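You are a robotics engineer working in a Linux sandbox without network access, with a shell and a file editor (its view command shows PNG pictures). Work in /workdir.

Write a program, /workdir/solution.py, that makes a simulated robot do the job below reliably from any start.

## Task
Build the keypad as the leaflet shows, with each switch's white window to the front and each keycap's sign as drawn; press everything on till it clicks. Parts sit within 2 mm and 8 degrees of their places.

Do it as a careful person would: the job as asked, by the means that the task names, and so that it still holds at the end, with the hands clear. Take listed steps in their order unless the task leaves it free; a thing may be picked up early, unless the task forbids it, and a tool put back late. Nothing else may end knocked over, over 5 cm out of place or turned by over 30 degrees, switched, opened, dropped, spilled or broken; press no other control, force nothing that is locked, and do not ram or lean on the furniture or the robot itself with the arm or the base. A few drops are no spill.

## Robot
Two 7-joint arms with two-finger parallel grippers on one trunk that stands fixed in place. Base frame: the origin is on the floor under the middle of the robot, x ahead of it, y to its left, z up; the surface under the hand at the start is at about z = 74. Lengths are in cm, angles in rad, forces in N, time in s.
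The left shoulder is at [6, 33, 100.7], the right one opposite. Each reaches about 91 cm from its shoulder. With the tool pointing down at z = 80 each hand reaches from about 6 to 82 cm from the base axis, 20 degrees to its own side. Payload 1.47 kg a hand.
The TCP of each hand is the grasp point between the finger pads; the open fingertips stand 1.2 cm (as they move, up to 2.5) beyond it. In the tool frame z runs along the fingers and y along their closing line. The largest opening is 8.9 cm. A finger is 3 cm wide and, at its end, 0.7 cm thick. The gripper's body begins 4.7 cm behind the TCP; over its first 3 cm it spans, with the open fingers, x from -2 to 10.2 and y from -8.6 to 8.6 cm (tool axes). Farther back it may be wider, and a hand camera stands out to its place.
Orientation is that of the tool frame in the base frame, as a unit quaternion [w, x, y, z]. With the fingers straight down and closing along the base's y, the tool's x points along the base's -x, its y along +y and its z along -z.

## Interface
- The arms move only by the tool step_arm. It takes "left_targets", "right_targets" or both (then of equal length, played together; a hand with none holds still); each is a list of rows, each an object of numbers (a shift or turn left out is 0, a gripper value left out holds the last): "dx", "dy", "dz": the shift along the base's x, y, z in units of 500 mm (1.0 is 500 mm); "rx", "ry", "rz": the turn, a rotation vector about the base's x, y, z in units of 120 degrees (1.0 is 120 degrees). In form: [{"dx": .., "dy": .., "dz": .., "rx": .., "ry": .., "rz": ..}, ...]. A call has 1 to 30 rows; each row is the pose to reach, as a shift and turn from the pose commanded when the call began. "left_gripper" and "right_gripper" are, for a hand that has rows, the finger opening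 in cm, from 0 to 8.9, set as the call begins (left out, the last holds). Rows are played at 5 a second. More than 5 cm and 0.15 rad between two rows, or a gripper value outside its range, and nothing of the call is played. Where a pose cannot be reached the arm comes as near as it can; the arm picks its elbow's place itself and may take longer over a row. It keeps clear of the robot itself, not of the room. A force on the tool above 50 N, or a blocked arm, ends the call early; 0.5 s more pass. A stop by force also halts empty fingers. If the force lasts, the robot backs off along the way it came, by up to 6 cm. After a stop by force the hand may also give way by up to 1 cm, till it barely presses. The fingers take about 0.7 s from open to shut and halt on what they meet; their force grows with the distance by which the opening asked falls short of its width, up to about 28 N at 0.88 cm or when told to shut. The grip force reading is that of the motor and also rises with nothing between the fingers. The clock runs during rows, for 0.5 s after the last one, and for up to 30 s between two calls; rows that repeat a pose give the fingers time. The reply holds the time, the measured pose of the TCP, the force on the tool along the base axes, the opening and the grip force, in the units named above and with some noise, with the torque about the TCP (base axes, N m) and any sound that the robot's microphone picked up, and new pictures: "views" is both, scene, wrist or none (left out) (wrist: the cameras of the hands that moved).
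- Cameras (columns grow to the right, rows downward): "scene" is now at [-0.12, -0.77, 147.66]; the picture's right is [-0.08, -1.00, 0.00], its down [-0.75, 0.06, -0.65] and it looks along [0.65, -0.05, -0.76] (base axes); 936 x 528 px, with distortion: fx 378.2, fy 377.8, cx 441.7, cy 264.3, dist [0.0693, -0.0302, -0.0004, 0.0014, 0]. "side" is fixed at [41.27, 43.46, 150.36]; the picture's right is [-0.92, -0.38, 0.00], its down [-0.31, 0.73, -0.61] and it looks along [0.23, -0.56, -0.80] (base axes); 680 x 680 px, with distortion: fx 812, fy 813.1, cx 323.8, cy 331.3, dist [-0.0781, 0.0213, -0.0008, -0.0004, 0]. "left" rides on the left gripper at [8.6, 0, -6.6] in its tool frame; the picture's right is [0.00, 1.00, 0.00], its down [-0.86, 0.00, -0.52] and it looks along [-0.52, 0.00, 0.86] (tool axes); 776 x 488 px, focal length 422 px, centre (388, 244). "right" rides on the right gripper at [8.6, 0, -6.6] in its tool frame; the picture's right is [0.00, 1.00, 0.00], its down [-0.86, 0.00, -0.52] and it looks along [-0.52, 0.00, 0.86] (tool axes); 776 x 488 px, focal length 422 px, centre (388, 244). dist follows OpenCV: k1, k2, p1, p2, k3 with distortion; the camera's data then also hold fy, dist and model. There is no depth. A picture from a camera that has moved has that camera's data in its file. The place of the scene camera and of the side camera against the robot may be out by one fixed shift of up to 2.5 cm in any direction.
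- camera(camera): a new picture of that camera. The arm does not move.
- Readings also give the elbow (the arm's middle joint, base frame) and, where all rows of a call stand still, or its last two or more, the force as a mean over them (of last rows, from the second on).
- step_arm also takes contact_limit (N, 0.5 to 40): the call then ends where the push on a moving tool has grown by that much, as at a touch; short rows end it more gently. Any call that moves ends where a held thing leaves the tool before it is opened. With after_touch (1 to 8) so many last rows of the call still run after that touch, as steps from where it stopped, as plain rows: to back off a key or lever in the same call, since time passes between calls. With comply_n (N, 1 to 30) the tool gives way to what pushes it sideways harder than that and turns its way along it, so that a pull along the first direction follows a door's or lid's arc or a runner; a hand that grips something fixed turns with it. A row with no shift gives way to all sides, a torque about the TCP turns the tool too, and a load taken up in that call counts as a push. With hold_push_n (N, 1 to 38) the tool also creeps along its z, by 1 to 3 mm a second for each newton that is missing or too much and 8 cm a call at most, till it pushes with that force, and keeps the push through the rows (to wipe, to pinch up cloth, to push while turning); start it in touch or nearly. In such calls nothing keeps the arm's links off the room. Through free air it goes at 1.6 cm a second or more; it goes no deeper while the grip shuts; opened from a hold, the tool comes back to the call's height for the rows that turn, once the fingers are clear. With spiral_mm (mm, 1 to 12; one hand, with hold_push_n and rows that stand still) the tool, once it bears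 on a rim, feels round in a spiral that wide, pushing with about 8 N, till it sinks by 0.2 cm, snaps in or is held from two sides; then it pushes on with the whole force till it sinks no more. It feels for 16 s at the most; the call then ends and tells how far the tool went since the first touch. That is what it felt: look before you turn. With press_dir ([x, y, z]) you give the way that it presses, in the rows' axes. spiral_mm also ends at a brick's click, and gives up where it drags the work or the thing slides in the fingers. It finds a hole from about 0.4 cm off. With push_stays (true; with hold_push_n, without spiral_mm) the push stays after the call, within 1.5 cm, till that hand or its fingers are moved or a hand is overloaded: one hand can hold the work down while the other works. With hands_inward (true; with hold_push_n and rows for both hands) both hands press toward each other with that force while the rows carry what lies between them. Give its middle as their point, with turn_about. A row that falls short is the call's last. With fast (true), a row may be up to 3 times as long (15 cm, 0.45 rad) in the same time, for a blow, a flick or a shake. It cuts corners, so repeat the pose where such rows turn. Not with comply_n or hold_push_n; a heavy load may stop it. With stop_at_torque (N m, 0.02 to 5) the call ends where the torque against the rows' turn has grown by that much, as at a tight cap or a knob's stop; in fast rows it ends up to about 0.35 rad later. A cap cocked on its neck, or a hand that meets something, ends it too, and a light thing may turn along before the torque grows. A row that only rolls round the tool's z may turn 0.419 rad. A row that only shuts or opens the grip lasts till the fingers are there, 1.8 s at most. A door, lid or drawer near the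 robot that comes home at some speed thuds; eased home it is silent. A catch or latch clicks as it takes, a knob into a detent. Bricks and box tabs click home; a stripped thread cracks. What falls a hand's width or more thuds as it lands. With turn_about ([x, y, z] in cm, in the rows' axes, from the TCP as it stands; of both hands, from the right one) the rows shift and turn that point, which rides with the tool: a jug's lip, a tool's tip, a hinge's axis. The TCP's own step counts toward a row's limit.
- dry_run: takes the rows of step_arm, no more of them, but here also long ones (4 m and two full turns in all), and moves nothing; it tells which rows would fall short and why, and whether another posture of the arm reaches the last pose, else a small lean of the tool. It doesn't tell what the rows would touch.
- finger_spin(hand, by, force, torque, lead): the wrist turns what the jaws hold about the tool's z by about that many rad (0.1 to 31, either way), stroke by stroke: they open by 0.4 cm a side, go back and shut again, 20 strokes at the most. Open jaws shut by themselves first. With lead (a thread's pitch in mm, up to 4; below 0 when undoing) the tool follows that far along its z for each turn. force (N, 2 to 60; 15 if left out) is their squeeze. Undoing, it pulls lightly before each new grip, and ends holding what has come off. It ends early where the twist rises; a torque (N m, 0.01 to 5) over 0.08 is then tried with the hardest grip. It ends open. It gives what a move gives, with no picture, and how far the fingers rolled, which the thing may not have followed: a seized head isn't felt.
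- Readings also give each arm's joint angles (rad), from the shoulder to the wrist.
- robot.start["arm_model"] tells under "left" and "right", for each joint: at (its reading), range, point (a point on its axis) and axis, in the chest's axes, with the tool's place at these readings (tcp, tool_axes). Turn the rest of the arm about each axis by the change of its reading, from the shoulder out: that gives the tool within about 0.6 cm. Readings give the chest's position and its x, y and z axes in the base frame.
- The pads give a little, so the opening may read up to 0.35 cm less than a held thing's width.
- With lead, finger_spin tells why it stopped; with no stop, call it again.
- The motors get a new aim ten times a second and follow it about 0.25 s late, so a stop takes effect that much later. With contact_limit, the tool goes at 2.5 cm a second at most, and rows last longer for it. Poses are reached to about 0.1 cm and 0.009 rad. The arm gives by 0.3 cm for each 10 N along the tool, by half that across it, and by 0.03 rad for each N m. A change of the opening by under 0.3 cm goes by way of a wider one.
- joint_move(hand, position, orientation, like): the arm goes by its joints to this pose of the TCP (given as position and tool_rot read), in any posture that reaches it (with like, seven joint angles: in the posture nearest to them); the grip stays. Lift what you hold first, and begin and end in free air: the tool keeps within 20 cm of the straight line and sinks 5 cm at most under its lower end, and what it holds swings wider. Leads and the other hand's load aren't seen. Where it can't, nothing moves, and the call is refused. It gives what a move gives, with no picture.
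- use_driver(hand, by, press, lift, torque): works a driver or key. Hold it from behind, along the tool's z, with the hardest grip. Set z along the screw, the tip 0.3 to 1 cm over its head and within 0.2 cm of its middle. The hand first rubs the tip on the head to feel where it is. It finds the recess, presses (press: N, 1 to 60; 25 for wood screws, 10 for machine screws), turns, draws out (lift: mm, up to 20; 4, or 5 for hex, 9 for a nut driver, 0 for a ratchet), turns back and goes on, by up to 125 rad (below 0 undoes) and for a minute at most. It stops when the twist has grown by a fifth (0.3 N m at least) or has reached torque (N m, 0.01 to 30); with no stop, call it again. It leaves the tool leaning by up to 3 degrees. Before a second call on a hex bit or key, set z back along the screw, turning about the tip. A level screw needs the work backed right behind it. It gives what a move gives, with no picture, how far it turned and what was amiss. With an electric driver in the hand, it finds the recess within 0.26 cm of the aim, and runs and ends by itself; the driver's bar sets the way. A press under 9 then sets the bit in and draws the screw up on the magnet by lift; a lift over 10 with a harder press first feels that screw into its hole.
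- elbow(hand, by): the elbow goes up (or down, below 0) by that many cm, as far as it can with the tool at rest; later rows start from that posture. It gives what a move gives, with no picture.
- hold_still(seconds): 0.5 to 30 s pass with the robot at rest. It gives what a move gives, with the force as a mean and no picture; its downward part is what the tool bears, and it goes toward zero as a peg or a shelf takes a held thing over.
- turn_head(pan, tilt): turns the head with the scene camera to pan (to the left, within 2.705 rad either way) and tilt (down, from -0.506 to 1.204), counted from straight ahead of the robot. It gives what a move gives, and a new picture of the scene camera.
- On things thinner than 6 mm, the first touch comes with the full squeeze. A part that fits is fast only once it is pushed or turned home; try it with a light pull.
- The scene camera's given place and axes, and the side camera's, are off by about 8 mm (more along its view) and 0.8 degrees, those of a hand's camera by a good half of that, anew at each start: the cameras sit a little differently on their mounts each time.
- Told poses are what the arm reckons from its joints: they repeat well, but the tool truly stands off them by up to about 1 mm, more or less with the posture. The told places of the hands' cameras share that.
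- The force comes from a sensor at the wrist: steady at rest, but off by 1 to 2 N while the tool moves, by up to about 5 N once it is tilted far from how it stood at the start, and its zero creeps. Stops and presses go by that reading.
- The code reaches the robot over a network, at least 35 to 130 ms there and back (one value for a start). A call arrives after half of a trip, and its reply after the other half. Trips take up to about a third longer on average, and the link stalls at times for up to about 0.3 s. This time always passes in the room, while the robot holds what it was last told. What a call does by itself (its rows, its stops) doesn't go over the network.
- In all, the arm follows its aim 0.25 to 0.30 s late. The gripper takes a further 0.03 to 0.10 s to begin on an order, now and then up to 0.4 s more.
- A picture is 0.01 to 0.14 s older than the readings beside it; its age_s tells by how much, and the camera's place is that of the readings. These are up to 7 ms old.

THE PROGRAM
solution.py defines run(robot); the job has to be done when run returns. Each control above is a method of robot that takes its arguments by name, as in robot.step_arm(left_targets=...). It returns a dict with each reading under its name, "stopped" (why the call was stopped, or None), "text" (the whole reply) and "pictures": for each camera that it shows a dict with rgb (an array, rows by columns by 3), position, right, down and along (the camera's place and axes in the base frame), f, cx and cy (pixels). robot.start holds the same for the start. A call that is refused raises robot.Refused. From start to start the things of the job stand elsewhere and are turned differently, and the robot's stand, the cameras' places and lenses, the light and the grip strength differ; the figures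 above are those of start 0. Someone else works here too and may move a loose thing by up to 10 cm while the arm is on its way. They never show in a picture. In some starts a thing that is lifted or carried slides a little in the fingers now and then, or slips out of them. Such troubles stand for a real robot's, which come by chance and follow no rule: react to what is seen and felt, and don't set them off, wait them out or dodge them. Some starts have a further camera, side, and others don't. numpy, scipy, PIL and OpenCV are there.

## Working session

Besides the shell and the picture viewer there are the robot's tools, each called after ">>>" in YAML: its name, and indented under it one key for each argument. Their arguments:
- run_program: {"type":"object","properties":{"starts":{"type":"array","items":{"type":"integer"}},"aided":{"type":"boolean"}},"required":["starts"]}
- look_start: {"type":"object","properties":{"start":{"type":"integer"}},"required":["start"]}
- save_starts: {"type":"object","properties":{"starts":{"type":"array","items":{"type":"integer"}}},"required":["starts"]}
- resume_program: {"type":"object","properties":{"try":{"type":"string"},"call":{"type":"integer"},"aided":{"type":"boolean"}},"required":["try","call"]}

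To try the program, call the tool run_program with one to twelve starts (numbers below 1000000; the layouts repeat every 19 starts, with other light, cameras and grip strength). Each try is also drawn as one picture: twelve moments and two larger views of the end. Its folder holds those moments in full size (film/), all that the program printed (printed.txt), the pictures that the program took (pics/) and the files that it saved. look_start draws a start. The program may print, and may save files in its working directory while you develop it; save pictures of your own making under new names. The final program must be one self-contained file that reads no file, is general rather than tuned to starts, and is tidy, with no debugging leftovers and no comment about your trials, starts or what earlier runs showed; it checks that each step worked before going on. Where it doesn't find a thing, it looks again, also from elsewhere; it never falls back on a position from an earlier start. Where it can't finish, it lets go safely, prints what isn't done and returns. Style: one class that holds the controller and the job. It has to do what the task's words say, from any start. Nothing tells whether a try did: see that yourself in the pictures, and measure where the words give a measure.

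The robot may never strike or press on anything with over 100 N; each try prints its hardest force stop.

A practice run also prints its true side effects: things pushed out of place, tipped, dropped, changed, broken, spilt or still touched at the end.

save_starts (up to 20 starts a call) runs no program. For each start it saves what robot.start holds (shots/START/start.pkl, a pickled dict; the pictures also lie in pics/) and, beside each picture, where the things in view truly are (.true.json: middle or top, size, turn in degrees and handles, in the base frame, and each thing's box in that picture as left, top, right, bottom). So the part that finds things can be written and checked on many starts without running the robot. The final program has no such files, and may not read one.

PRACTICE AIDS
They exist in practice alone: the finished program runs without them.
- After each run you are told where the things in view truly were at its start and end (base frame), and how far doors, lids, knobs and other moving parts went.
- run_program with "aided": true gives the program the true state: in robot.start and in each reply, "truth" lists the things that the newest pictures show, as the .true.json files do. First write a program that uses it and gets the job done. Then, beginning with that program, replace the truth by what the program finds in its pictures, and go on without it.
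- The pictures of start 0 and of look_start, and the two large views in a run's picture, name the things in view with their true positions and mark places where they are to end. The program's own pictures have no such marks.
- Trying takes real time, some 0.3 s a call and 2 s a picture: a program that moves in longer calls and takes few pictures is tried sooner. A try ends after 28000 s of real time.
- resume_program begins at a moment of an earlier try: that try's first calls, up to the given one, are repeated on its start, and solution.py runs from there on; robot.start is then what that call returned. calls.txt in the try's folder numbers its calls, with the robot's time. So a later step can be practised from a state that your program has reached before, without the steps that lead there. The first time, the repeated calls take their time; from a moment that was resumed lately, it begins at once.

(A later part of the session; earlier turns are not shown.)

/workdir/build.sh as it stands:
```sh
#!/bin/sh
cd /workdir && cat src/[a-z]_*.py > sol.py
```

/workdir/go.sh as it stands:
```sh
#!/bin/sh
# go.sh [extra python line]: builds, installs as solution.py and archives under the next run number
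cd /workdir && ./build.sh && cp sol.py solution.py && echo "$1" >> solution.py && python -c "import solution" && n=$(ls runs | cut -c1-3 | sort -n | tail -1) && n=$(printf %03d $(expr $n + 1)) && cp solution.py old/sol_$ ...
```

```bash
cd /workdir && sed -n 1,380p src/f_robot.py
```

```text
# ---------------------------------------------------------------- the robot

EASY_POSTURE = [0.58, 0.4, -0.3, 1.36, 0.19, 1.64, -2.87]
OPEN = 8.9
TOLERANCE = [0.2, 0.2, 8 * DEG]


class KeypadBuilder:
    """Finds the kit, then fills the body's seats in the leaflet's order.

    A step that does not work out raises RuntimeError.  The robot then frees its hands, looks
    again and plans anew.
    """

    def __init__(self, robot):
        self.robot, self.state, self.snaps = robot, robot.start, 0
        self.hands = [Record(name=name, side=side, held=None, parked=False, mount=np.zeros(6), gain=1)
                      for name, side in (("left", 1), ("right", -1))]
        for hand in self.hands:
            hand.camera = inverse(self.tool(hand)) @ self.camera_pose(robot.start["pictures"][hand.name])
        self.ground = np.full(MAP_SIZE, TABLE, "f4")
        self.obstacles = np.zeros(MAP_SIZE, "f4")
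        self.body = self.tray = None
        self.fixtures, self.parts, self.failed_tools = [], [], []
        order = [(SWITCHES, place) for place in HOLES] + [(SCREENS, SCREEN_PLACE)]
        order += [(CAPS[k], HOLES[k]) for k in (3, 2, 1, 0, 7, 6, 5, 4)] + [(KNOBS, place) for place in SHAFTS]
        self.seats = [Record(kind=kind, own=shift([*place, kind.seat_height]), done=False) for kind, place in order]

    # ------------------------------------------------------------ moving

    def call(self, control, **arguments):
        """Uses a control, and keeps count of the parts that snapped in and did not pop out again."""
        try:
            reply = getattr(self.robot, control)(**arguments)
        except self.robot.Refused as refusal:
            raise RuntimeError(f"{control} was refused: {refusal}") from refusal
        self.state = {**self.state, **reply}
        heard = " ".join(line for line in reply["text"].splitlines() if line.startswith("heard"))
        self.snaps += heard.count("snap") - heard.count("pop")

    def tool(self, hand):
        w, *vector = self.state[hand.name + "_tool_rot"]
        return shift(self.state[hand.name + "_position"]) @ turn(Rotation.from_quat([*vector, w]).as_rotvec())

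    def force(self, hand):
        return np.array(self.state[hand.name + "_force"])

    def width(self, hand):
        return self.state[hand.name + "_gripper_width"]

    def play(self, hand, poses, opening=None, **options):
        """Moves through the poses; returns whether the hand got through them without a stop."""
        if opening is not None:
            options[hand.name + "_gripper"] = float(opening)
        for k in range(0, len(poses), 22):
            start = self.tool(hand)
            steps = [difference(start, pose) / np.repeat([50, 120 * DEG], 3) for pose in poses[k:k + 22]]
            rows = [dict(zip(("dx", "dy", "dz", "rx", "ry", "rz"), step.tolist())) for step in steps]
            self.call("step_arm", **{hand.name + "_targets": rows}, **options)
            if hand.held and self.width(hand) < hand.held.grip.width - 0.5:
                self.forget(hand.held.part)
                hand.held = None
                raise RuntimeError("the part slipped out of the fingers")
            if self.state["stopped"] or "out of reach" in self.state["text"]:
                return False
        return True

    def go(self, hand, goal, stride, **options):
        return self.play(hand, route(hand.side, [self.tool(hand), goal], stride), **options)

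    def set_fingers(self, hand, opening):
        self.play(hand, [self.tool(hand)], opening)

    def travel(self, hand, goal, opening=None):
        """Goes to a pose; an arm that has wound itself up on the way is unwound and tries again."""
        hand.parked = False
        for last_try in (False, True):
            arrived = self.play(hand, self.way(hand, goal, opening) + [goal], opening)
            if arrived and length(difference(self.tool(hand), goal) * np.repeat([1, 10], 3)) < 0.8:
                return
            if last_try or self.state["stopped"]:
                raise RuntimeError(f"the {hand.name} hand did not get where it was sent")
            tool, home = self.tool(hand), np.array([50, 16 * hand.side, TABLE + 26])
            for at in ([*origin(tool)[:2], home[2]], home):
                self.go(hand, placed(self.tool(hand), np.array(at)), 3.0)
            self.unwind(hand, shift(home) @ attitude(0.6 * hand.side, 0))

    def way(self, hand, goal, opening):
        """The tool poses of the way to a goal that needs the least lift over the room."""
        start, width = self.tool(hand), self.width(hand)
        points = hand_points(*sorted([width, opening or width]))
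        if hand.held:
            points = np.vstack([points, moved(hand.held.pose, hand.held.part.kind.shape.points)])
        heights, ways = widened(self.heights(hand.held and hand.held.part), 0.6), []
        stride = 3.0 if hand.held else 4.5
        aside = (origin(start) + origin(goal)) / 2 - 9 * X
        for detour, vias in ((0, []), (2, [placed(start, origin(goal))]), (2, [placed(goal, origin(start))]),
                             (4, [placed(start, aside), placed(goal, aside)])):
            path = np.array([start, *route(hand.side, [start, *vias, goal], 1.0)])
            level = max((path[:, 2, 3] - clearance(heights, path, points)).max() + 0.9, path[:, 2, 3].min())
            corners = [shift(max(level - pose[2, 3], 0) * Z) @ pose for pose in (start, *vias, goal)]
            path = route(hand.side, [start, *corners, goal], stride)
            ways.append((level + detour + 50 * max(0.3 - posture(hand.side, np.array(path))[0].min(), 0), path))
        return min(ways, key=first)[1]

    def park(self, hand):
        if not hand.parked:
            self.travel(hand, shift([42, 33 * hand.side, TABLE + 29]) @ attitude(0.6 * hand.side, 0))
            hand.parked = True

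    def make_room_for(self, hand):
        self.park(self.hands[hand.side > 0])

    def unwind(self, hand, pose):
        """Goes to a high pose by the joints, so that elbow and wrist are in an easy posture."""
        *vector, w = Rotation.from_matrix(pose[:3, :3]).as_quat().tolist()
        self.call("joint_move", hand=hand.name, position=origin(pose).tolist(), orientation=[w, *vector],
                  like=EASY_POSTURE)

    # ------------------------------------------------------------ seeing

    @staticmethod
    def camera_pose(picture):
        axes = np.column_stack([picture[name] for name in ("right", "down", "along")])
        return shift(picture["position"]) @ turn(Rotation.from_matrix(axes).as_rotvec())

    def look(self, hand):
        self.call("camera", camera=hand.name)
        picture = self.state["pictures"][hand.name]
        told = self.camera_pose(picture)
        view = Record(hand=hand, raw=picture["rgb"], f=picture["f"], told=told, width=self.width(hand),
                      centre=np.array([picture["cx"], picture["cy"]]) - 0.5, tool=told @ inverse(hand.camera))
        return self.corrected(view)

    @staticmethod
    def corrected(view):
        """The view with its camera's mounting error and colour cast taken out."""
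        view.pose, view.rgb = view.told @ nudged(SAME, view.hand.mount), view.raw.astype("f4") * view.hand.gain
        view.hidden = cover(view, [(shape, view.tool @ pose) for pose in finger_poses(view.width)
                                   for shape in (FINGER, KNUCKLE)])
        return view

    def look_at(self, hand, target, distance, winding):
        """Looks at a point from a free pose near that distance and winding of the wrist."""
        bearing = posture(hand.side, shift(target) @ attitude(0, 0))[2] - np.pi
        options = grid(np.arange(-6, 7) * 0.25, np.arange(-30, 21, 10) * DEG, [1, 1.2, 1.5])
        tools = []
        for aside, pitch, scale in options:
            tool = attitude(bearing + hand.side * (winding + aside), pitch)
            tools.append(shift(target - moved(tool @ hand.camera, distance * scale * Z)) @ tool)
        tools = np.array(tools)
        cost = strain(hand.side, tools) + abs(options - [0, 10 * DEG, 1]) @ [1, 1.5, 2]
        cost[clearance(widened(self.heights(), 1.5), tools, hand_points(0, OPEN)) < 4] = np.inf
        if not np.isfinite(cost.min()):
            raise RuntimeError("there is no free place to look from")
        self.travel(hand, tools[np.argmin(cost)], None if hand.held else OPEN)
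        return self.look(hand)

    def things(self, parts):
        """The posed models of the fixtures and these parts."""
        return ([(fixture.shape, fixture.pose) for fixture in self.fixtures]
                + [(part.kind.shape, part.pose) for part in parts])

    def heights(self, without=None):
        others = [part for part in self.parts if part is not without]
        return stamped(np.maximum(self.ground, self.obstacles), self.things(others))

    def floor(self):
        """The heights of everything that a part may lie on."""
        return stamped(self.ground, self.things([]))

    def lying_parts(self):
        return [part for part in self.parts if not any(hand.held and hand.held.part is part for hand in self.hands)]

    def riders(self, fixture):
        """The parts that sit on a fixture."""
        half = fixture.shape.points.max(0)[:2]
        return [part for part in self.lying_parts()
                if (abs(origin(inverse(fixture.pose) @ part.pose)[:2]) < half).all()]

    def follow(self, fixture, view, radius=0):
        """Measures a fixture's pose anew, if need be searching that far round; its parts go with it."""
        riders = self.riders(fixture)
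        things = [(fixture.shape, SAME)] + [(part.kind.shape, inverse(fixture.pose) @ part.pose) for part in riders]
        sigmas = [0.5, 0.5, 0.1, 0.002, 0.002, 0.05]
        pose, share = fit([view], things, fixture.pose, sigmas, (16, 6, 3, 2))
        if share < 0.55 and radius:
            seeds = [nudged(fixture.pose, np.r_[0, 0, 0, angle * Z]) for angle in np.arange(-9, 10) * 5 * DEG]
            pose = recognise(view, things, seeds, radius, sigmas)[1]
            pose, share = fit([view], things, pose, sigmas)
        log("   follow", "body" if fixture is self.body else "tray", difference(fixture.pose, pose), share)  #D
        if share < 0.45:
            return False
        pose = levelled(pose)
        for part in riders:
            part.pose = pose @ inverse(fixture.pose) @ part.pose
        fixture.pose = pose
        return True

    def survey(self):
        """Finds the body, calibrates the hand cameras on it, and maps the bench."""
        for ahead in (48, 40, 56):
            views = [view for hand in self.hands for view in self.sweep(hand, ahead)]
            for hand, own in zip(self.hands, (views[:2], views[4:6])):
                hand.mount, hand.gain = np.zeros(6), white_balance(np.vstack([view.raw for view in own]))
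                hand.mount = mount_from_fingers(self.corrected(own[0]))
            downward = [self.corrected(view) for view in views[:2] + views[4:6]]
            score, body = self.find_fixture(BODY, downward, [ahead + 12, 0, TABLE + MAT_HEIGHT + BODY_HEIGHT])
            log("body", score, difference(SAME, body))  #D
            if score > 0.55:
                break
        else:
            raise RuntimeError("the keypad's body is not to be seen")
        self.body, measured = Record(shape=BODY, pose=body), []
        self.fixtures = [self.body]
        for hand in self.hands:
            self.make_room_for(hand)
            own = [view for view in downward if view.hand is hand]
            own += [self.look_at(hand, origin(body), 21, winding) for winding in (0.5, 2.0)]
            hand.mount, pose, shares = calibrate(own, hand.mount, body)
            log("calibrated", hand.name, hand.mount, difference(SAME, pose), shares)  #D
            measured.append(difference(SAME, pose) * [1, 1, 1, 0, 0, 1])
            views += own[2:]
        self.body.pose = nudged(SAME, np.mean(measured, axis=0))
        self.map_bench([self.corrected(view) for view in views])

    def map_bench(self, views):
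        """Finds the mat, the tray, the screen's holder, the parts and what is in the way."""
        downward, mat = views[:2] + views[4:6], self.body.pose[2, 3] - BODY_HEIGHT
        self.ground = stamped(np.full(MAP_SIZE, mat - MAT_HEIGHT, "f4"), [find_mat(downward, self.body.pose)])
        self.fixtures = [self.body]
        for shape, height in ((TRAY, TRAY_HEIGHT), (HOLDER, 0.95)):
            score, pose = self.find_fixture(shape, downward, [*origin(self.body.pose)[:2], mat + height])
            log("fixture", score, difference(SAME, pose))  #D
            if score > 0.55:
                self.fixtures.append(Record(shape=shape, pose=pose))
        self.tray = next((fixture for fixture in self.fixtures if fixture.shape is TRAY), None)
        self.map_obstacles(views[:8])
        self.notice(downward, thorough=False)
        self.notice(views, thorough=True)
        self.map_obstacles(views[:8])

    def map_obstacles(self, views):
        """Maps from stereo pairs whatever is not part of the kit."""
        views = [masked(view, self.things(self.parts)) for view in views]
        self.obstacles = obstacle_map(np.vstack(list(map(stereo, views[::2], views[1::2]))), self.floor())

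    def sweep(self, hand, ahead):
        """Two stereo pairs from high up: one looking down, one looking ahead."""
        views = []
        for aside, pitch in ((12, 12), (19, 12), (17, -22), (11, -22)):
            tool = attitude(0.1 * hand.side, pitch * DEG)
            tool = shift([ahead, aside * hand.side, TABLE + 36] - origin(tool @ hand.camera)) @ tool
            if views:
                self.travel(hand, tool, OPEN)
            else:
                self.unwind(hand, tool)
                self.play(hand, [tool], OPEN)
            views.append(self.look(hand))
        return views

    @staticmethod
    def find_fixture(shape, views, near):
        seeds, best = turned_about([SAME], near, 48), (0.0, SAME)
        for view in views:
            if best[0] < 0.8:
                found = recognise(view, [(shape, SAME)], seeds, 30, [0.5, 0.5, 0.3, 0.003, 0.003, 0.1])
                best = max(best, found, key=first)
        return best[0], levelled(best[1])

    def notice(self, views, thorough):
        """Searches the views for the parts that are not known yet; the surest finds come first."""
        floor, room = self.floor(), self.heights()
        for kinds in (KINDS[:-1], [KNOBS]):
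            found = []
            for view, least in [*product(views, [0.8]), (None, 0.5)]:
                found += self.candidates(view, kinds, floor, room, thorough) if view else []
                for rank, score, pose, kind in sorted(found, key=first, reverse=True):
                    if rank > least and score > 0.58 and self.missing(kind) and self.is_vacant(moved(pose, kind.shape.middle)):
                        log("   noticed", kind.name, score, difference(SAME, pose))  #D
                        self.parts.append(Record(kind=kind, pose=pose, seated=False))
                        patch = widened(stamped(np.zeros_like(floor), [(kind.shape, pose)]), 1.3)
                        self.obstacles[self.obstacles < patch + 1.5] = 0

    def candidates(self, view, kinds, floor, room, thorough):
        """What in a view may be a missing part: rank, score, pose and kind."""
        kinds = [kind for kind in kinds if self.missing(kind)]
        if not kinds:
            return
        levels = np.arange(floor.max(), floor.min() - 0.1, -0.1)
        view = masked(view, [(part.kind.shape, part.pose) for part in self.lying_parts()])
        top = overhead(view, np.array([*view.pose[:2, 3] + 10 * view.pose[:2, 2], levels[-1] + 1.7]), 42, 5)
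        for kind in kinds:
            count = self.missing(kind) + 3
            spots = blobs(top, kind.colour, 1.5 if kind is SWITCHES else 3, count)
            if kind is KNOBS:
                spots = np.vstack([discs(top, 5.5, count + 3), spots])
            elif kind is SWITCHES and thorough:
                spots = np.vstack([spots, blobs(top, np.array(BLACK), 3, count)])
            for spot in spots:
                ray = np.array([on_level(top, spot, level + 0.9) for level in levels]) - 0.9 * Z
                at = ray[np.argmax(ray[:, 2] - 0.1 <= floor[cells(ray)])]
                at[2] = floor[cells(at)]
                sight = np.linspace(at + 4 * Z, origin(view.pose), 60)
                if (sight[:, 2] > room[cells(sight)]).all():
                    score, pose = identify(view, kind, at, thorough or kind is SCREENS)
                    pose = self.resting(view, kind, pose, room)
                    cut_off = not in_view(view, origin(pose), int(12 * kind.shape.radius))
                    yield score - 0.1 * cut_off, score, pose, kind

    def resting(self, view, kind, pose, room):
        """Corrects the distance of a part that is not upright by what it can be lying on."""
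        if tilt(pose) < 0.1:
            return pose
        return grounded(view, kind.shape, pose, -widened(-self.ground, 0.5), widened(room, 0.5))

    @staticmethod
    def loose(kind, parts):
        return [part for part in parts if part.kind is kind and not part.seated]

    def forget(self, part):
        self.parts = [other for other in self.parts if other is not part]

    def missing(self, kind):
        return kind.count - sum(part.kind is kind for part in self.parts)

    def is_vacant(self, point):
        return all(length(moved(part.pose, part.kind.shape.middle) - point) > 1.3 for part in self.lying_parts())

    def overlook(self, target, distance, winding):
        """Looks at a place with the nearer hand and follows the fixtures that it sees."""
        hand = next((hand for hand in self.hands if hand.held), self.hands[int(target[1] < 0)])
        self.make_room_for(hand)
        view = self.look_at(hand, target, distance, winding)
        if hand.held:
            view = masked(view, [(hand.held.part.kind.shape, view.tool @ hand.held.pose)])
        for fixture in self.fixtures:
            if in_view(view, origin(fixture.pose)):
                self.follow(fixture, view, 13)
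        return view

    def review(self, target, distance, winding=0.6):
        """Looks at a place, and brings all that is known about it up to date."""
        view = self.overlook(target, distance, winding)
        for part in self.lying_parts():
            if not part.seated and in_view(view, origin(part.pose)):
                score, pose = self.check(part, view)
                if score > 0.5:
                    part.pose = pose
                else:
                    log("   gone", part.kind.name, score, origin(part.pose))  #D
                    self.forget(part)
        self.notice([view], thorough=True)

    def check(self, part, view):
        """The score and pose of a part as a view shows it near its known place."""
        at = moved(part.pose, part.kind.shape.middle)
        at[2] = self.floor()[cells(at)]
        score, pose = identify(view, part.kind, at, True, [part.pose])
        return score, self.resting(view, part.kind, pose, self.heights(part))

    def search_for(self, kind):
        """Looks over the bench from several sides until all parts of a kind are known."""
        places = [(0, 0), (-3, -14), (-3, 14), (-14, 0), (10, 0), (8, -22), (8, 22), (-14, -22), (-14, 22)]
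        for winding, place in product((0.6, 2.0), places):
            if not self.missing(kind):
                return
            with suppress(RuntimeError):
                self.review(origin(self.body.pose) + [*place, -BODY_HEIGHT], 27, winding)

    # ------------------------------------------------------------ planning

    def next_parts(self, kind):
        """The parts of a kind to choose from; one that lies on the body has to go first."""
        parts = self.loose(kind, self.riders(self.body)) or self.loose(kind, self.parts)
        if not parts:
            raise RuntimeError(f"no {kind.name} is to be seen")
        return parts
```

```bash
cd /workdir && sed -n 381,740p src/f_robot.py
```

```text
    def plan(self, seat):
        """The next leg toward filling a seat, if there is one: part, hand, grasp and where to put it."""
        kind, parts = seat.kind, self.next_parts(seat.kind)
        own_costs = np.concatenate([one.costs for one in kind.grips])
        tools = np.vstack([one.tools for one in kind.grips])
        grips = [one for one in kind.grips for _ in one.costs]

        def judged(places, without):
            heights = self.heights(without)
            heights = widened(heights, 0.1), widened(heights, 0.3)
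            for place in places:
                place.costs = grasp_costs(kind.grips, place.pose, heights, steepest) + self.bad_experience(place.pose, tools)
            return places

        alone, most_tilt = parts[0] if len(parts) == 1 else None, max(tilt(part.pose) for part in parts) + 0.35
        for steepest, bound in ((32 * DEG, 3.5), (71 * DEG, np.inf)):
            sources = [source for part in parts for source in judged(
                [Record(part=part, turn=spin, pose=part.pose @ spin) for spin in kind.turns], part)]
            goals = judged([self.place_on(self.body, seat.own @ spin) for spin in kind.turns], alone)
            stops = judged(self.resting_places(kind, alone, most_tilt), alone) if bound == np.inf else []
            cost, source, arm, grasp, end = first_leg(own_costs, sources, goals, stops)
            if cost < bound:
                log("plan", kind.name, self.hands[arm].name, "cost", cost, "from", origin(source.pose), tilt(source.pose) / DEG,  #D
                    "to", origin(end.pose), tilt(end.pose) / DEG, "leans",  #D
                    *[tilt(p.pose @ tools[grasp] @ turn(np.pi * X)) / DEG for p in (source, end)], "own", own_costs[grasp])  #D
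                return Record(part=source.part, hand=self.hands[arm], grip=grips[grasp], grasp=source.turn @ tools[grasp],
                              end=self.place_on(end.base, end.own @ inverse(source.turn)))
        return None

    def bad_experience(self, pose, grasps):
        """A cost for each arm on the grasps that lead to tool poses like those that did not work."""
        costs = np.zeros((2, len(grasps)))
        for hand, failed in self.failed_tools:
            apart = length((grasps - inverse(pose) @ failed)[:, :3].reshape(-1, 12) * ([3, 3, 3, 0.7] * 3))
            costs[int(hand.side < 0)] += 2 * np.exp(-apart ** 2)
        return costs

    @staticmethod
    def place_on(base, own):
        return Record(base=base, own=own, pose=base.pose @ own if base else own)

    def free_spot(self, without):
        """The roomiest place on the mat that both hands reach."""
        mat = np.median(self.ground[self.ground > self.ground.min()])
        uneven = abs(self.heights(without) - mat) > 0.05
        room = ndimage.distance_transform_edt(~uneven[::3, ::3]) * 3 * CELL
        spots = MAP_CORNER + grid(*map(np.arange, room.shape)) * 3 * CELL
        reach = np.maximum(*[length(spots - SHOULDER[:2] * [1, side]) for side in (1, -1)])
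        return np.r_[spots[np.argmin(np.maximum(reach - 66, 0) - 3 * np.minimum(room.ravel(), 4.5) + 0.01 * reach)], mat]

    def resting_places(self, kind, without, most_tilt):
        """Where a part can be put down between two grasps: on the free mat, or in the tray."""
        poses = [pose for pose in kind.rests if tilt(pose) < most_tilt]
        places = [self.place_on(None, pose) for pose in turned_about(poses, self.free_spot(without), 8)]
        for pocket in POCKETS if kind is SWITCHES and self.tray else ():
            if self.is_vacant(moved(self.tray.pose, [*pocket, 0])):
                places += [self.place_on(self.tray, own) for own in turned_about([SAME], [*pocket, 0], 4)]
        return places

    # ------------------------------------------------------------ handling

    def settle_at(self, hand, goal):
        """Feels its way down to a pose and makes up for what the arm fell short by."""
        self.go(hand, goal, 0.5, contact_limit=4)
        for _ in range(2):
            off = difference(self.tool(hand), goal)
            log("      settle", -off)  #D
            if self.state["stopped"] or abs(off[:3]).max() < 0.08:
                break
            self.play(hand, [nudged(self.tool(hand), 0.7 * off)], contact_limit=4)
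        return self.tool(hand)[2, 3] < goal[2, 3] + 0.18

    def take(self, leg):
        """Picks up the leg's part; returns False if it lies otherwise than planned."""
        hand, part = leg.hand, leg.part
        self.make_room_for(hand)
        self.travel(hand, raised(part.pose @ leg.grasp, 3.0), leg.grip.opening)
        view, planned = self.look(hand), part.pose
        if self.tray and any(rider is part for rider in self.riders(self.tray)):
            self.follow(self.tray, view)
        score, pose = self.check(part, view)
        change = difference(planned, pose)
        log("   seen", score, change)  #D
        if score < 0.45:
            raise RuntimeError(f"the {part.kind.name} is not where it was")
        part.pose = pose
        if length(change[:3]) > 0.35 or length(change[3:]) > 7 * DEG:
            return False
        tool = pose @ leg.grasp
        self.go(hand, raised(tool, 1.6), 1.5)
        if not self.settle_at(hand, tool):
            raise RuntimeError(f"a finger met something beside the {part.kind.name}")
        held = inverse(self.tool(hand)) @ pose
        self.set_fingers(hand, 0)
        log("   gripped", self.width(hand), self.force(hand), difference(tool, self.tool(hand)))  #D
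        if not leg.grip.width - 0.2 < self.width(hand) < leg.grip.widest + 0.1:
            self.set_fingers(hand, leg.grip.opening)
            raise RuntimeError(f"the fingers did not close properly on the {part.kind.name}")
        held[1, 3] = inverse(leg.grasp)[1, 3]
        hand.held = Record(part=part, pose=held, grip=leg.grip)
        self.go(hand, shift(2.4 * Z) @ self.tool(hand), 0.8)
        return True

    def measure_hold(self, hand, view):
        """Finds how the part sits in the fingers, where it may have swung or slid."""
        held, best = hand.held, (0.0, SAME)
        for swing, slide in product((0, -0.3, 0.3, -0.6, 0.6), (0, 0.35)):
            if best[0] < 0.55:
                guess = view.tool @ nudged(held.pose, np.array([0, 0, slide, 0, swing, 0]))
                pose, share = fit([view], [(held.part.kind.shape, SAME)], guess,
                                  [0.12, 0.05, 0.12, 0.06, 0.08, 0.02], (20, 8, 3, 3, 2), view.tool)
                best = max(best, (share - 0.08 * bool(swing or slide), inverse(view.tool) @ pose), key=first)
        log("   in hand", best[0], difference(held.pose, best[1]), "w", self.width(hand))  #D
        if best[0] > 0.4:
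            held.pose = best[1]
        return best[0] > 0.4

    def aim(self, hand, place):
        """Hovers over a place and measures the held part against it; returns the tool's goal."""
        held, kind = hand.held, hand.held.part.kind
        hover = shift((kind.entry + 0.9) * Z)
        goal = self.place_on(place.base, place.own).pose @ inverse(held.pose)
        for _ in range(4):
            if length(difference(self.tool(hand), hover @ goal)[:3]) > 1.5:
                self.travel(hand, hover @ goal)
            else:
                self.go(hand, hover @ goal, 0.8)
            view = self.look(hand)
            if not self.measure_hold(hand, view) and place.base:
                raise RuntimeError(f"the {kind.name} does not sit in the fingers as it should")
            if place.base and not self.follow(place.base, masked(view, [(kind.shape, view.tool @ held.pose)])):
                raise RuntimeError(f"the place for the {kind.name} is not where it was")
            goal = self.place_on(place.base, place.own).pose @ inverse(held.pose)
            room = clearance(self.heights(held.part), goal[None], held.grip.points)[0]
            if place.base and (room < -0.2 or posture(hand.side, hover @ goal)[0] < 0.2):
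                raise RuntimeError(f"the {kind.name} cannot be put in with this hold")
            off = difference(hover @ goal, view.tool)
            if length(off[:2]) < 0.35 and length(off[3:]) < 3 * DEG:
                break
        return goal

    def press(self, hand, goal, entry, push):
        """Lowers the tool toward its goal till a part snaps or it pushes that hard, then eases off.

        In touch it gives way sideways and makes up for the arm's bending outward.  Returns how
        far above the goal the tool got.
        """
        rest, snaps, bent = self.force(hand), self.snaps, np.zeros(3)
        self.go(hand, shift((entry + 0.4) * Z) @ goal, 0.5)
        for _ in range(30):
            tool, force = self.tool(hand), self.force(hand) - rest
            above = tool[2, 3] - goal[2, 3]
            log("      press", difference(goal, tool), force, "CLICK" * (self.snaps > snaps))  #D
            if self.snaps > snaps or force[2] > push or above < -0.8:
                break
            if length(force) < 1.2 and above > entry - 0.1:
                self.play(hand, [shift((above - 0.25) * Z) @ goal])
            else:
                inward = unit(SHOULDER[:2] * [1, hand.side] - tool[:2, 3]) * 0.08 * (force[2] > 1.5)
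                step = np.r_[0.05 * force[:2] + inward, -0.25]
                self.play(hand, [shift(step) @ tool])
                bent += step + origin(tool) - origin(self.tool(hand))
        self.play(hand, [shift(-bent) @ self.tool(hand)])
        log("      eased", difference(goal, self.tool(hand)), self.force(hand) - rest, bent)  #D
        return above

    def put(self, hand, place):
        """Lowers the held part into its place, trying beside it if it stays on the rim, and lets go."""
        held, entry = hand.held, hand.held.part.kind.entry
        for aside in (0 * X, X, -X, Y, -Y):
            goal, snaps = shift(0.1 * aside) @ self.aim(hand, place), self.snaps
            above = self.press(hand, goal, entry, 7 if place.base is self.body else 2)
            if above < entry - 0.17 or self.snaps > snaps or not place.base:
                break
            self.go(hand, shift((entry + 0.9) * Z) @ goal, 0.5)
        else:
            raise RuntimeError(f"the {held.part.kind.name} would not go in")
        held.part.pose, hand.held = self.place_on(place.base, place.own).pose, None
        self.set_fingers(hand, held.grip.opening - 0.1)
        log("      let go", difference(goal, self.tool(hand)), self.force(hand), self.width(hand))  #D
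        self.go(hand, raised(self.tool(hand), 3.0), 1.0)

    def set_down(self, hand, anywhere):
        """Puts the held part in the best place that its present grasp allows."""
        held, kind = hand.held, hand.held.part.kind
        places = [place for place in self.resting_places(kind, held.part, np.pi) if not (anywhere and place.base)]
        poses = np.array([place.pose for place in places])
        tools = poses @ inverse(held.pose)
        cost = strain(hand.side, tools) + 3 * (1 + tools[:, 2, 2]) - poses[:, 2, 2]
        cost += 10 * np.maximum(-clearance(widened(self.heights(held.part), 0.1), tools, held.grip.points), 0)
        self.put(hand, places[np.argmin(cost)])

    def free_hands(self):
        for hand, anywhere in product(self.hands, (False, True)):
            if hand.held:
                with suppress(RuntimeError):
                    self.set_down(hand, anywhere)

    def thumb(self, part, push):
        """Presses on the top of a part with the shut fingertips."""
        tools = fingertip_poses(origin(part.pose) + part.kind.shape.points[:, 2].max() * Z)
        room = clearance(widened(self.heights(part), 0.1), tools, hand_points(0, 0))
        costs = np.array([strain(hand.side, tools) + hand.parked + 4 * (1 + tools[:, 2, 2])
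                          + 8 * np.maximum(0.25 - room, 0) for hand in self.hands])
        arm, best = np.unravel_index(np.argmin(costs), costs.shape)
        hand, hover = self.hands[arm], shift(2.5 * Z) @ tools[best]
        self.make_room_for(hand)
        self.travel(hand, hover, 0)
        was = origin(part.pose)
        self.follow(self.body, self.look(hand))
        self.press(hand, shift(origin(part.pose) - was) @ tools[best], part.kind.entry, push)
        self.go(hand, hover, 1.0)

    def shove(self, part):
        """Pushes a part that no grasp suits to a roomier place with the shut fingertips."""
        push = best_push(moved(part.pose, part.kind.shape.points),
                         widened(self.heights(part), 0.1), widened(self.heights(), 0.1))
        if not push:
            raise RuntimeError(f"no hand can get at the {part.kind.name}")
        hand, start, stroke = self.hands[push[0]], *push[1:]
        log("shove", hand.name, part.kind.name, origin(part.pose), stroke, start[:3, 2], origin(start))  #D
        self.make_room_for(hand)
        self.travel(hand, raised(start, 2.5), 0)
        self.settle_at(hand, start)
        self.go(hand, shift(stroke) @ self.tool(hand), 0.5, contact_limit=4)
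        self.go(hand, shift(-0.3 * unit(stroke) + 3 * Z) @ self.tool(hand), 1.0)
        self.forget(part)
        self.review(origin(part.pose) + 0.8 * stroke, 19)

    # ------------------------------------------------------------ the job

    def misfit(self, seat, pose):
        """How far a pose is from a seat: sideways, upward and in its turn."""
        off = difference(self.body.pose @ seat.own, pose)
        return np.array([length(off[:2]), off[2], tilt(pose) if seat.kind is KNOBS else length(off[3:])])

    def shows(self, view, seat, limits):
        """Whether the view shows the right part in a seat, within these limits of misfit."""
        pose, share = fit([view], [(seat.kind.shape, SAME)], self.body.pose @ seat.own,
                          [0.05, 0.05, 0.4, 0.05, 0.05, 0.1], (10, 5, 3, 2))
        log("   seat shows", seat.kind.name, share, self.misfit(seat, pose))  #D
        return share > 0.4 and (self.misfit(seat, pose) < limits).all()

    def secure(self, seat, part):
        """Sees to it that the part standing in a seat has snapped in, and none beside it has popped."""
        seated = sorted((other for other in self.parts if other.seated),
                        key=lambda other: length(origin(other.pose) - origin(part.pose)))
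        for target, push in [(part, 12), (part, 20), *product(seated[:3], [12]), (part, 28), (None, 0)]:
            if self.snaps > len(seated):
                break
            limits = [0.4, seat.kind.entry + 0.15, 20 * DEG] if target else TOLERANCE
            if not self.shows(self.overlook(origin(part.pose), 19, 0.6), seat, limits):
                self.forget(part)
                self.review(origin(part.pose), 20, 2.0)
                return
            if target:
                self.thumb(target, push)
        self.snaps = len(seated) + 1
        part.pose, part.seated, seat.done = self.body.pose @ seat.own, True, True

    def fill(self, seat):
        """Makes one move toward filling a seat."""
        self.free_hands()
        if not self.loose(seat.kind, self.parts):
            self.search_for(seat.kind)
        leg = self.plan(seat)
        if not leg:
            self.review(origin(self.next_parts(seat.kind)[0].pose), 17)
            leg = self.plan(seat)
        if not leg:
            self.shove(self.next_parts(seat.kind)[0])
            return
        try:
            if not self.take(leg):
                return
            self.put(leg.hand, leg.end)
        except RuntimeError as trouble:
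            print(f"{trouble}; looking again")
            log("TROUBLE", trouble)  #D
            self.back_off(leg.hand)
            self.search_for(seat.kind)
        for part in self.loose(seat.kind, self.lying_parts()):
            if (self.misfit(seat, part.pose) < [0.4, seat.kind.entry + 0.1, 20 * DEG]).all():
                self.secure(seat, part)

    def back_off(self, hand):
        """Leaves a pose that gave trouble, so that later plans shun it, and looks at the place."""
        tool = self.tool(hand)
        self.failed_tools.append((hand, tool))
        self.go(hand, raised(tool, 2.5), 1.0)
        self.review(np.r_[moved(tool, 2.4 * Z)[:2], TABLE + 1.5], 24, 0.6 + 0.7 * ((len(self.failed_tools) - 1) % 3))

    def start_over(self, kind):
        """Forgets the loose parts of a kind and maps the bench anew."""
        self.free_hands()
        for part in self.loose(kind, self.lying_parts()):
            self.forget(part)
        self.overlook(origin(self.body.pose), 27, 0.6)
        for hand in self.hands:
            self.park(hand)
        self.map_bench([view for hand in self.hands for view in self.sweep(hand, self.body.pose[0, 3] - 15)])

    def finish(self, seat):
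        """Keeps at a seat till it is filled or the attempts are used up."""
        attempts = 0
        while not seat.done and attempts < 32:
            attempts += 1
            try:
                if attempts % 8 == 0:
                    self.start_over(seat.kind)
                self.fill(seat)
            except RuntimeError as trouble:
                print(f"{trouble}; mapping the bench again")
                log("BIG TROUBLE", trouble)  #D
                attempts |= 7

    def assemble(self):
        if not self.body:  #D
            self.survey()  #D
        #F self.survey()
        for seat in self.seats:
            if seat.done:  #D
                continue  #D
            checkpoint(self)  #D
            self.finish(seat)
            if not seat.done and DEV.drops:  #D
                log("FAILED SEAT", seat.kind.name)  #D
                for part in self.loose(seat.kind, self.parts)[:1]:  #D
                    part.seated = True  #D
                    self.snaps += 1  #D
                continue  #D
            if not seat.done:
                raise RuntimeError(f"the {seat.kind.name} could not be fitted")
        view = self.overlook(origin(self.body.pose), 21, 0.6)
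        for seat in self.seats[len(HOLES):]:
            seat.done = self.shows(view, seat, TOLERANCE)

    def build(self):
        try:
            self.assemble()
        except RuntimeError as trouble:
            print(trouble)
        self.free_hands()
        for hand in self.hands:
            with suppress(RuntimeError):
                self.park(hand)
        left = [seat.kind.name for seat in self.seats if not seat.done]
        print("Not in place: " + ", ".join(left) if left else "The keypad is built.")


def run(robot):
    KeypadBuilder(robot).build()
```

```bash
cd /workdir && cp -r src old/src_ctx7a && ./go.sh 'DEV.drops=[1,5,8,10,14,17]'
```

```text
next run 013
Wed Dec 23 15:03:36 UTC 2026
```

>>> run_program:
  starts: [1,4,6,8]

```text
start 1: the program ran to its end; ended at 1696 s after 874 calls; force stops 0; side effects: none; picture: runs/013_start1/film.png
truly, at the start (base frame, cm): key switch middle [61.7, 23.5, 75.8], turned -90.0 degrees; key switch middle [61.7, 20.3, 75.8], turned 0.0 degrees; key switch middle [61.7, 17.1, 75.8], turned -90.0 degrees; key switch middle [61.7, 13.9, 75.8], turned -90.0 degrees; key switch middle [55.7, 23.5, 75.8], turned -180.0 degrees; key switch middle [55.7, 20.3, 75.8], turned -90.0 degrees; key switch middle [55.7, 17.1, 75.8], turned 0.0 degrees; key switch middle [55.7, 13.9, 75.8], turned -90.0 degrees; blue screen middle [70.4, 6.8, 75.3], turned 104.0 degrees; blue keycap middle [57.7, -18.2, 75.2], turned -86.0 degrees; green keycap middle [54.3, -20.1, 75.2], turned -79.0 degrees; purple keycap middle [62.7, -14.0, 75.2], turned -10.0 degrees; red keycap middle [52.7, -9.8, 75.2], turned -80.0 degrees; white keycap middle [57.7, -9.8, 75.2], turned -95.0 degrees; yellow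 keycap middle [62.7, -9.8, 75.2], turned -174.0 degrees; orange keycap middle [52.7, -14.0, 75.2], turned -83.0 degrees
truly, at the end (base frame, cm): key switch middle [59.9, 2.4, 76.5], turned -90.0 degrees; key switch middle [59.9, 0.3, 76.5], turned -89.0 degrees; key switch middle [59.9, 4.5, 76.5], turned -90.0 degrees; key switch middle [59.9, 6.6, 76.5], turned -90.0 degrees; key switch middle [55.9, 4.4, 76.5], turned -90.0 degrees; key switch middle [55.9, 6.5, 76.5], turned -90.0 degrees; key switch middle [55.9, 2.3, 76.5], turned -90.0 degrees; key switch middle [55.9, 0.2, 76.5], turned -90.0 degrees; blue screen middle [63.8, 3.5, 76.6], turned -90.0 degrees; blue keycap middle [59.9, 6.6, 77.5], turned -89.0 degrees; green keycap middle [59.9, 4.5, 77.5], turned -90.0 degrees; purple keycap middle [59.9, 2.4, 77.5], turned -89.0 degrees; red keycap middle [59.9, 0.3, 77.5], turned -90.0 degrees; white keycap middle [55.9, 6.5, 77.5], turned -90.0 degrees; yellow keycap middle [55.9, 4.4, 77.5], turned -90.0 degrees; orange keycap middle [55.9, 2.3, 77.5], turned -90.0 degrees
the part slipped out of the fingers; looking again
the part slipped out of the fingers; looking again
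the part slipped out of the fingers; looking again
a finger met something beside the switch; looking again
the part slipped out of the fingers; looking again
a finger met something beside the screen; looking again
the part slipped out of the fingers; looking again
the part slipped out of the fingers; looking again
the part slipped out of the fingers; looking again
The keypad is built.

start 4: the program ran to its end; ended at 1229 s after 667 calls; force stops 0; side effects: none; picture: runs/013_start4/film.png
truly, at the start (base frame, cm): key switch middle [61.7, 18.5, 75.8], turned -90.0 degrees; key switch middle [61.7, 15.3, 75.8], turned 0.0 degrees; key switch middle [61.7, 12.1, 75.8], turned -90.0 degrees; key switch middle [61.7, 8.9, 75.8], turned -90.0 degrees; key switch middle [55.7, 18.5, 75.8], turned -180.0 degrees; key switch middle [55.7, 15.3, 75.8], turned -90.0 degrees; key switch middle [55.7, 12.1, 75.8], turned 0.0 degrees; key switch middle [55.7, 8.9, 75.8], turned -90.0 degrees; blue screen middle [50.5, 12.6, 75.3], turned 25.0 degrees; blue keycap middle [57.7, -23.2, 75.2], turned -86.0 degrees; green keycap middle [52.7, -23.2, 75.2], turned -98.0 degrees; purple keycap middle [62.7, -19.0, 75.2], turned -10.0 degrees; red keycap middle [52.7, -14.8, 75.2], turned -80.0 degrees; white keycap middle [56.3, -13.1, 75.2], turned -121.0 degrees; yellow keycap middle [62.7, -14.8, 75.2], turned -174.0 degrees; orange keycap middle [52.7, -19.0, 75.2], turned -83.0 degrees
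truly, at the end (base frame, cm): key switch middle [55.9, -4.5, 76.5], turned -91.0 degrees; key switch middle [59.9, -4.5, 76.5], turned -90.0 degrees; key switch middle [59.9, -2.4, 76.5], turned -89.0 degrees; key switch middle [59.9, -0.3, 76.5], turned -90.0 degrees; key switch middle [55.9, -0.3, 76.5], turned -89.0 degrees; key switch middle [55.9, -2.4, 76.5], turned -89.0 degrees; key switch middle [55.9, 1.8, 76.5], turned -90.0 degrees; key switch middle [59.9, 1.8, 76.5], turned -90.0 degrees; blue screen middle [63.8, -1.3, 76.6], turned -91.0 degrees; blue keycap middle [59.9, 1.8, 77.5], turned -90.0 degrees; green keycap middle [59.9, -0.3, 77.5], turned -90.0 degrees; purple keycap middle [59.9, -2.4, 77.5], turned -90.0 degrees; red keycap middle [59.9, -4.5, 77.5], turned -90.0 degrees; white keycap middle [55.9, 1.8, 77.5], turned -89.0 degrees; yellow keycap middle [55.9, -0.3, 77.5], turned -90.0 degrees; orange keycap middle [55.9, -2.4, 77.5], turned -90.0 degrees
the part slipped out of the fingers; looking again
the part slipped out of the fingers; looking again
a finger met something beside the switch; looking again
the part slipped out of the fingers; looking again
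the part slipped out of the fingers; looking again
the purple keycap is not where it was; looking again
the purple keycap is not where it was; looking again
the purple keycap is not where it was; looking again
the part slipped out of the fingers; looking again
the part slipped out of the fingers; looking again
The keypad is built.

start 6: the program ran to its end; ended at 6043 s after 2631 calls; force stops 0; side effects: none; picture: runs/013_start6/film.png
truly, at the start (base frame, cm): key switch middle [66.7, 23.5, 75.8], turned -90.0 degrees; key switch middle [66.7, 20.3, 75.8], turned 0.0 degrees; key switch middle [66.7, 17.1, 75.8], turned -90.0 degrees; key switch middle [66.7, 13.9, 75.8], turned -90.0 degrees; key switch middle [60.7, 23.5, 75.8], turned -180.0 degrees; key switch middle [60.7, 20.3, 75.8], turned -90.0 degrees; key switch middle [60.7, 17.1, 75.8], turned 0.0 degrees; key switch middle [60.7, 13.9, 75.8], turned -90.0 degrees; blue screen middle [54.8, 6.3, 75.3], turned -178.0 degrees; blue keycap middle [62.7, -18.2, 75.2], turned -86.0 degrees; green keycap middle [56.6, -17.9, 75.2], turned -112.0 degrees; purple keycap middle [67.7, -14.0, 75.2], turned -10.0 degrees; red keycap middle [57.6, -7.9, 75.2], turned 82.0 degrees; white keycap middle [62.7, -9.8, 75.2], turned -95.0 degrees; yellow keycap middle [66.4, -9.0, 75.2], turned -71.0 degrees; orange keycap middle [57.7, -14.0, 75.2], turned -83.0 degrees
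truly, at the end (base frame, cm): key switch middle [64.9, 6.9, 76.5], turned -91.0 degrees; key switch middle [60.9, 6.9, 76.5], turned -90.0 degrees; key switch middle [64.9, 4.8, 76.5], turned -90.0 degrees; key switch middle [60.9, 2.7, 76.5], turned -90.0 degrees; key switch middle [60.9, 4.8, 76.5], turned -89.0 degrees; key switch middle [64.9, 0.6, 76.5], turned -90.0 degrees; key switch middle [57.7, 2.4, 75.5], turned 176.0 degrees; key switch middle [64.9, 2.7, 76.5], turned -90.0 degrees; blue screen middle [68.8, 3.7, 76.6], turned -90.0 degrees; blue keycap middle [64.9, 6.9, 77.5], turned -90.0 degrees; green keycap middle [64.9, 4.8, 77.5], turned -90.0 degrees; purple keycap middle [68.0, -10.3, 75.6], turned 165.0 degrees; red keycap middle [64.9, 0.6, 77.5], turned -90.0 degrees; white keycap middle [60.9, 6.9, 77.5], turned -90.0 degrees; yellow keycap middle [60.9, 4.8, 77.5], turned -90.0 degrees; orange keycap middle [60.4, 0.3, 77.9], turned -94.0 degrees
gain
the switch is not where it was; looking again
the switch is not where it was; looking again
the switch is not where it was; looking again
the switch is not where it was; looking again
the switch is not where it was; looking again
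the switch is not where it was; looking again
no switch is to be seen; mapping the bench again
no switch is to be seen; mapping the bench again
no switch is to be seen; mapping the bench again
the part slipped out of the fingers; looking again
the part slipped out of the fingers; looking again
the purple keycap is not where it was; looking again
the purple keycap is not where it was; looking again
the purple keycap is not where it was; looking again
the purple keycap is not where it was; looking again
the purple keycap is not where it was; looking again
the purple keycap is not where it was; looking again
the purple keycap is not where it was; looking again
the purple keycap is not where it was; looking again
the purple keycap is not where it was; looking again
the purple keycap is not where it was; looking again
the purple keycap is not where it was; looking again
the purple keycap is not where it was; looking again
the purple keycap is not where it was; looking again
the purple keycap is not where it was; looking again
the purple keycap is not where it was; looking again
the purple keycap is not where it was; looking again
the purple keycap is not where it was; looking again
the purple keycap is not where it was; looking again
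the purple keycap is not where it was; looking again
the purple keycap is not where it was; looking again
the purple keycap is not where it was; looking again
the purple keycap is not where it was; looking again
the purple keycap is not where it was; looking again
the purple keycap is not where it was; looking again
the purple keycap is not where it was; looking again
the purple keycap is not where it was; looking again
the purple keycap is not where it was; looking again
the purple keycap is not where it was; looking again
the purple keycap is not where it was; looking again
the part slipped out of the fingers; looking again
no orange keycap is to be seen; mapping the bench again
no orange keycap is to be seen; mapping the bench again
no orange keycap is to be seen; mapping the bench again
no orange keycap is to be seen; mapping the bench again
no orange keycap is to be seen; mapping the bench again
the part slipped out of the fingers; looking again
Not in place: switch, purple keycap, orange keycap

start 8: the program ran to its end; ended at 1854 s after 1055 calls; force stops 0; side effects: none; picture: runs/013_start8/film.png
truly, at the start (base frame, cm): key switch middle [61.7, 18.5, 75.8], turned -90.0 degrees; key switch middle [61.7, 15.3, 75.8], turned 0.0 degrees; key switch middle [61.7, 12.1, 75.8], turned -90.0 degrees; key switch middle [61.7, 8.9, 75.8], turned -90.0 degrees; key switch middle [55.7, 18.5, 75.8], turned -180.0 degrees; key switch middle [55.7, 15.3, 75.8], turned -90.0 degrees; key switch middle [55.7, 12.1, 75.8], turned 0.0 degrees; key switch middle [55.7, 8.9, 75.8], turned -90.0 degrees; blue screen middle [68.4, -13.5, 75.3], turned 87.0 degrees; blue keycap middle [57.7, -23.2, 75.2], turned -86.0 degrees; green keycap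 middle [52.7, -23.2, 75.2], turned -98.0 degrees; purple keycap middle [62.7, -19.0, 75.2], turned -10.0 degrees; red keycap middle [52.7, -14.8, 75.2], turned -80.0 degrees; white keycap middle [57.7, -14.8, 75.2], turned -95.0 degrees; yellow keycap middle [61.3, -12.9, 75.2], turned -19.0 degrees; orange keycap middle [52.7, -19.0, 75.2], turned -83.0 degrees
truly, at the end (base frame, cm): key switch middle [55.9, -4.5, 76.5], turned -90.0 degrees; key switch middle [59.9, 1.8, 76.5], turned -90.0 degrees; key switch middle [59.9, -2.4, 76.5], turned -90.0 degrees; key switch middle [59.9, -0.3, 76.5], turned -91.0 degrees; key switch middle [55.9, -2.4, 76.5], turned -90.0 degrees; key switch middle [59.9, -4.5, 76.5], turned -90.0 degrees; key switch middle [55.9, 1.8, 76.5], turned -90.0 degrees; key switch middle [55.9, -0.3, 76.5], turned -91.0 degrees; blue screen middle [63.8, -1.3, 76.6], turned -90.0 degrees; blue keycap middle [59.9, 1.8, 77.5], turned -91.0 degrees; green keycap middle [59.9, -0.3, 77.5], turned -90.0 degrees; purple keycap middle [59.9, -2.4, 77.6], turned -93.0 degrees; red keycap middle [59.9, -4.5, 77.5], turned -90.0 degrees; white keycap middle [55.9, 1.8, 77.5], turned -90.0 degrees; yellow keycap middle [55.9, -0.3, 77.5], turned -90.0 degrees; orange keycap middle [55.9, -2.4, 77.5], turned -90.0 degrees
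the part slipped out of the fingers; looking again
the part slipped out of the fingers; looking again
no switch is to be seen; mapping the bench again
a finger met something beside the switch; looking again
the switch would not go in; looking again
the part slipped out of the fingers; looking again
the part slipped out of the fingers; looking again
the red keycap is not where it was; looking again
the part slipped out of the fingers; looking again
no purple keycap is to be seen; mapping the bench again
no purple keycap is to be seen; mapping the bench again
no purple keycap is to be seen; mapping the bench again
no purple keycap is to be seen; mapping the bench again
no purple keycap is to be seen; mapping the bench again
the part slipped out of the fingers; looking again
the part slipped out of the fingers; looking again
The keypad is built.
```

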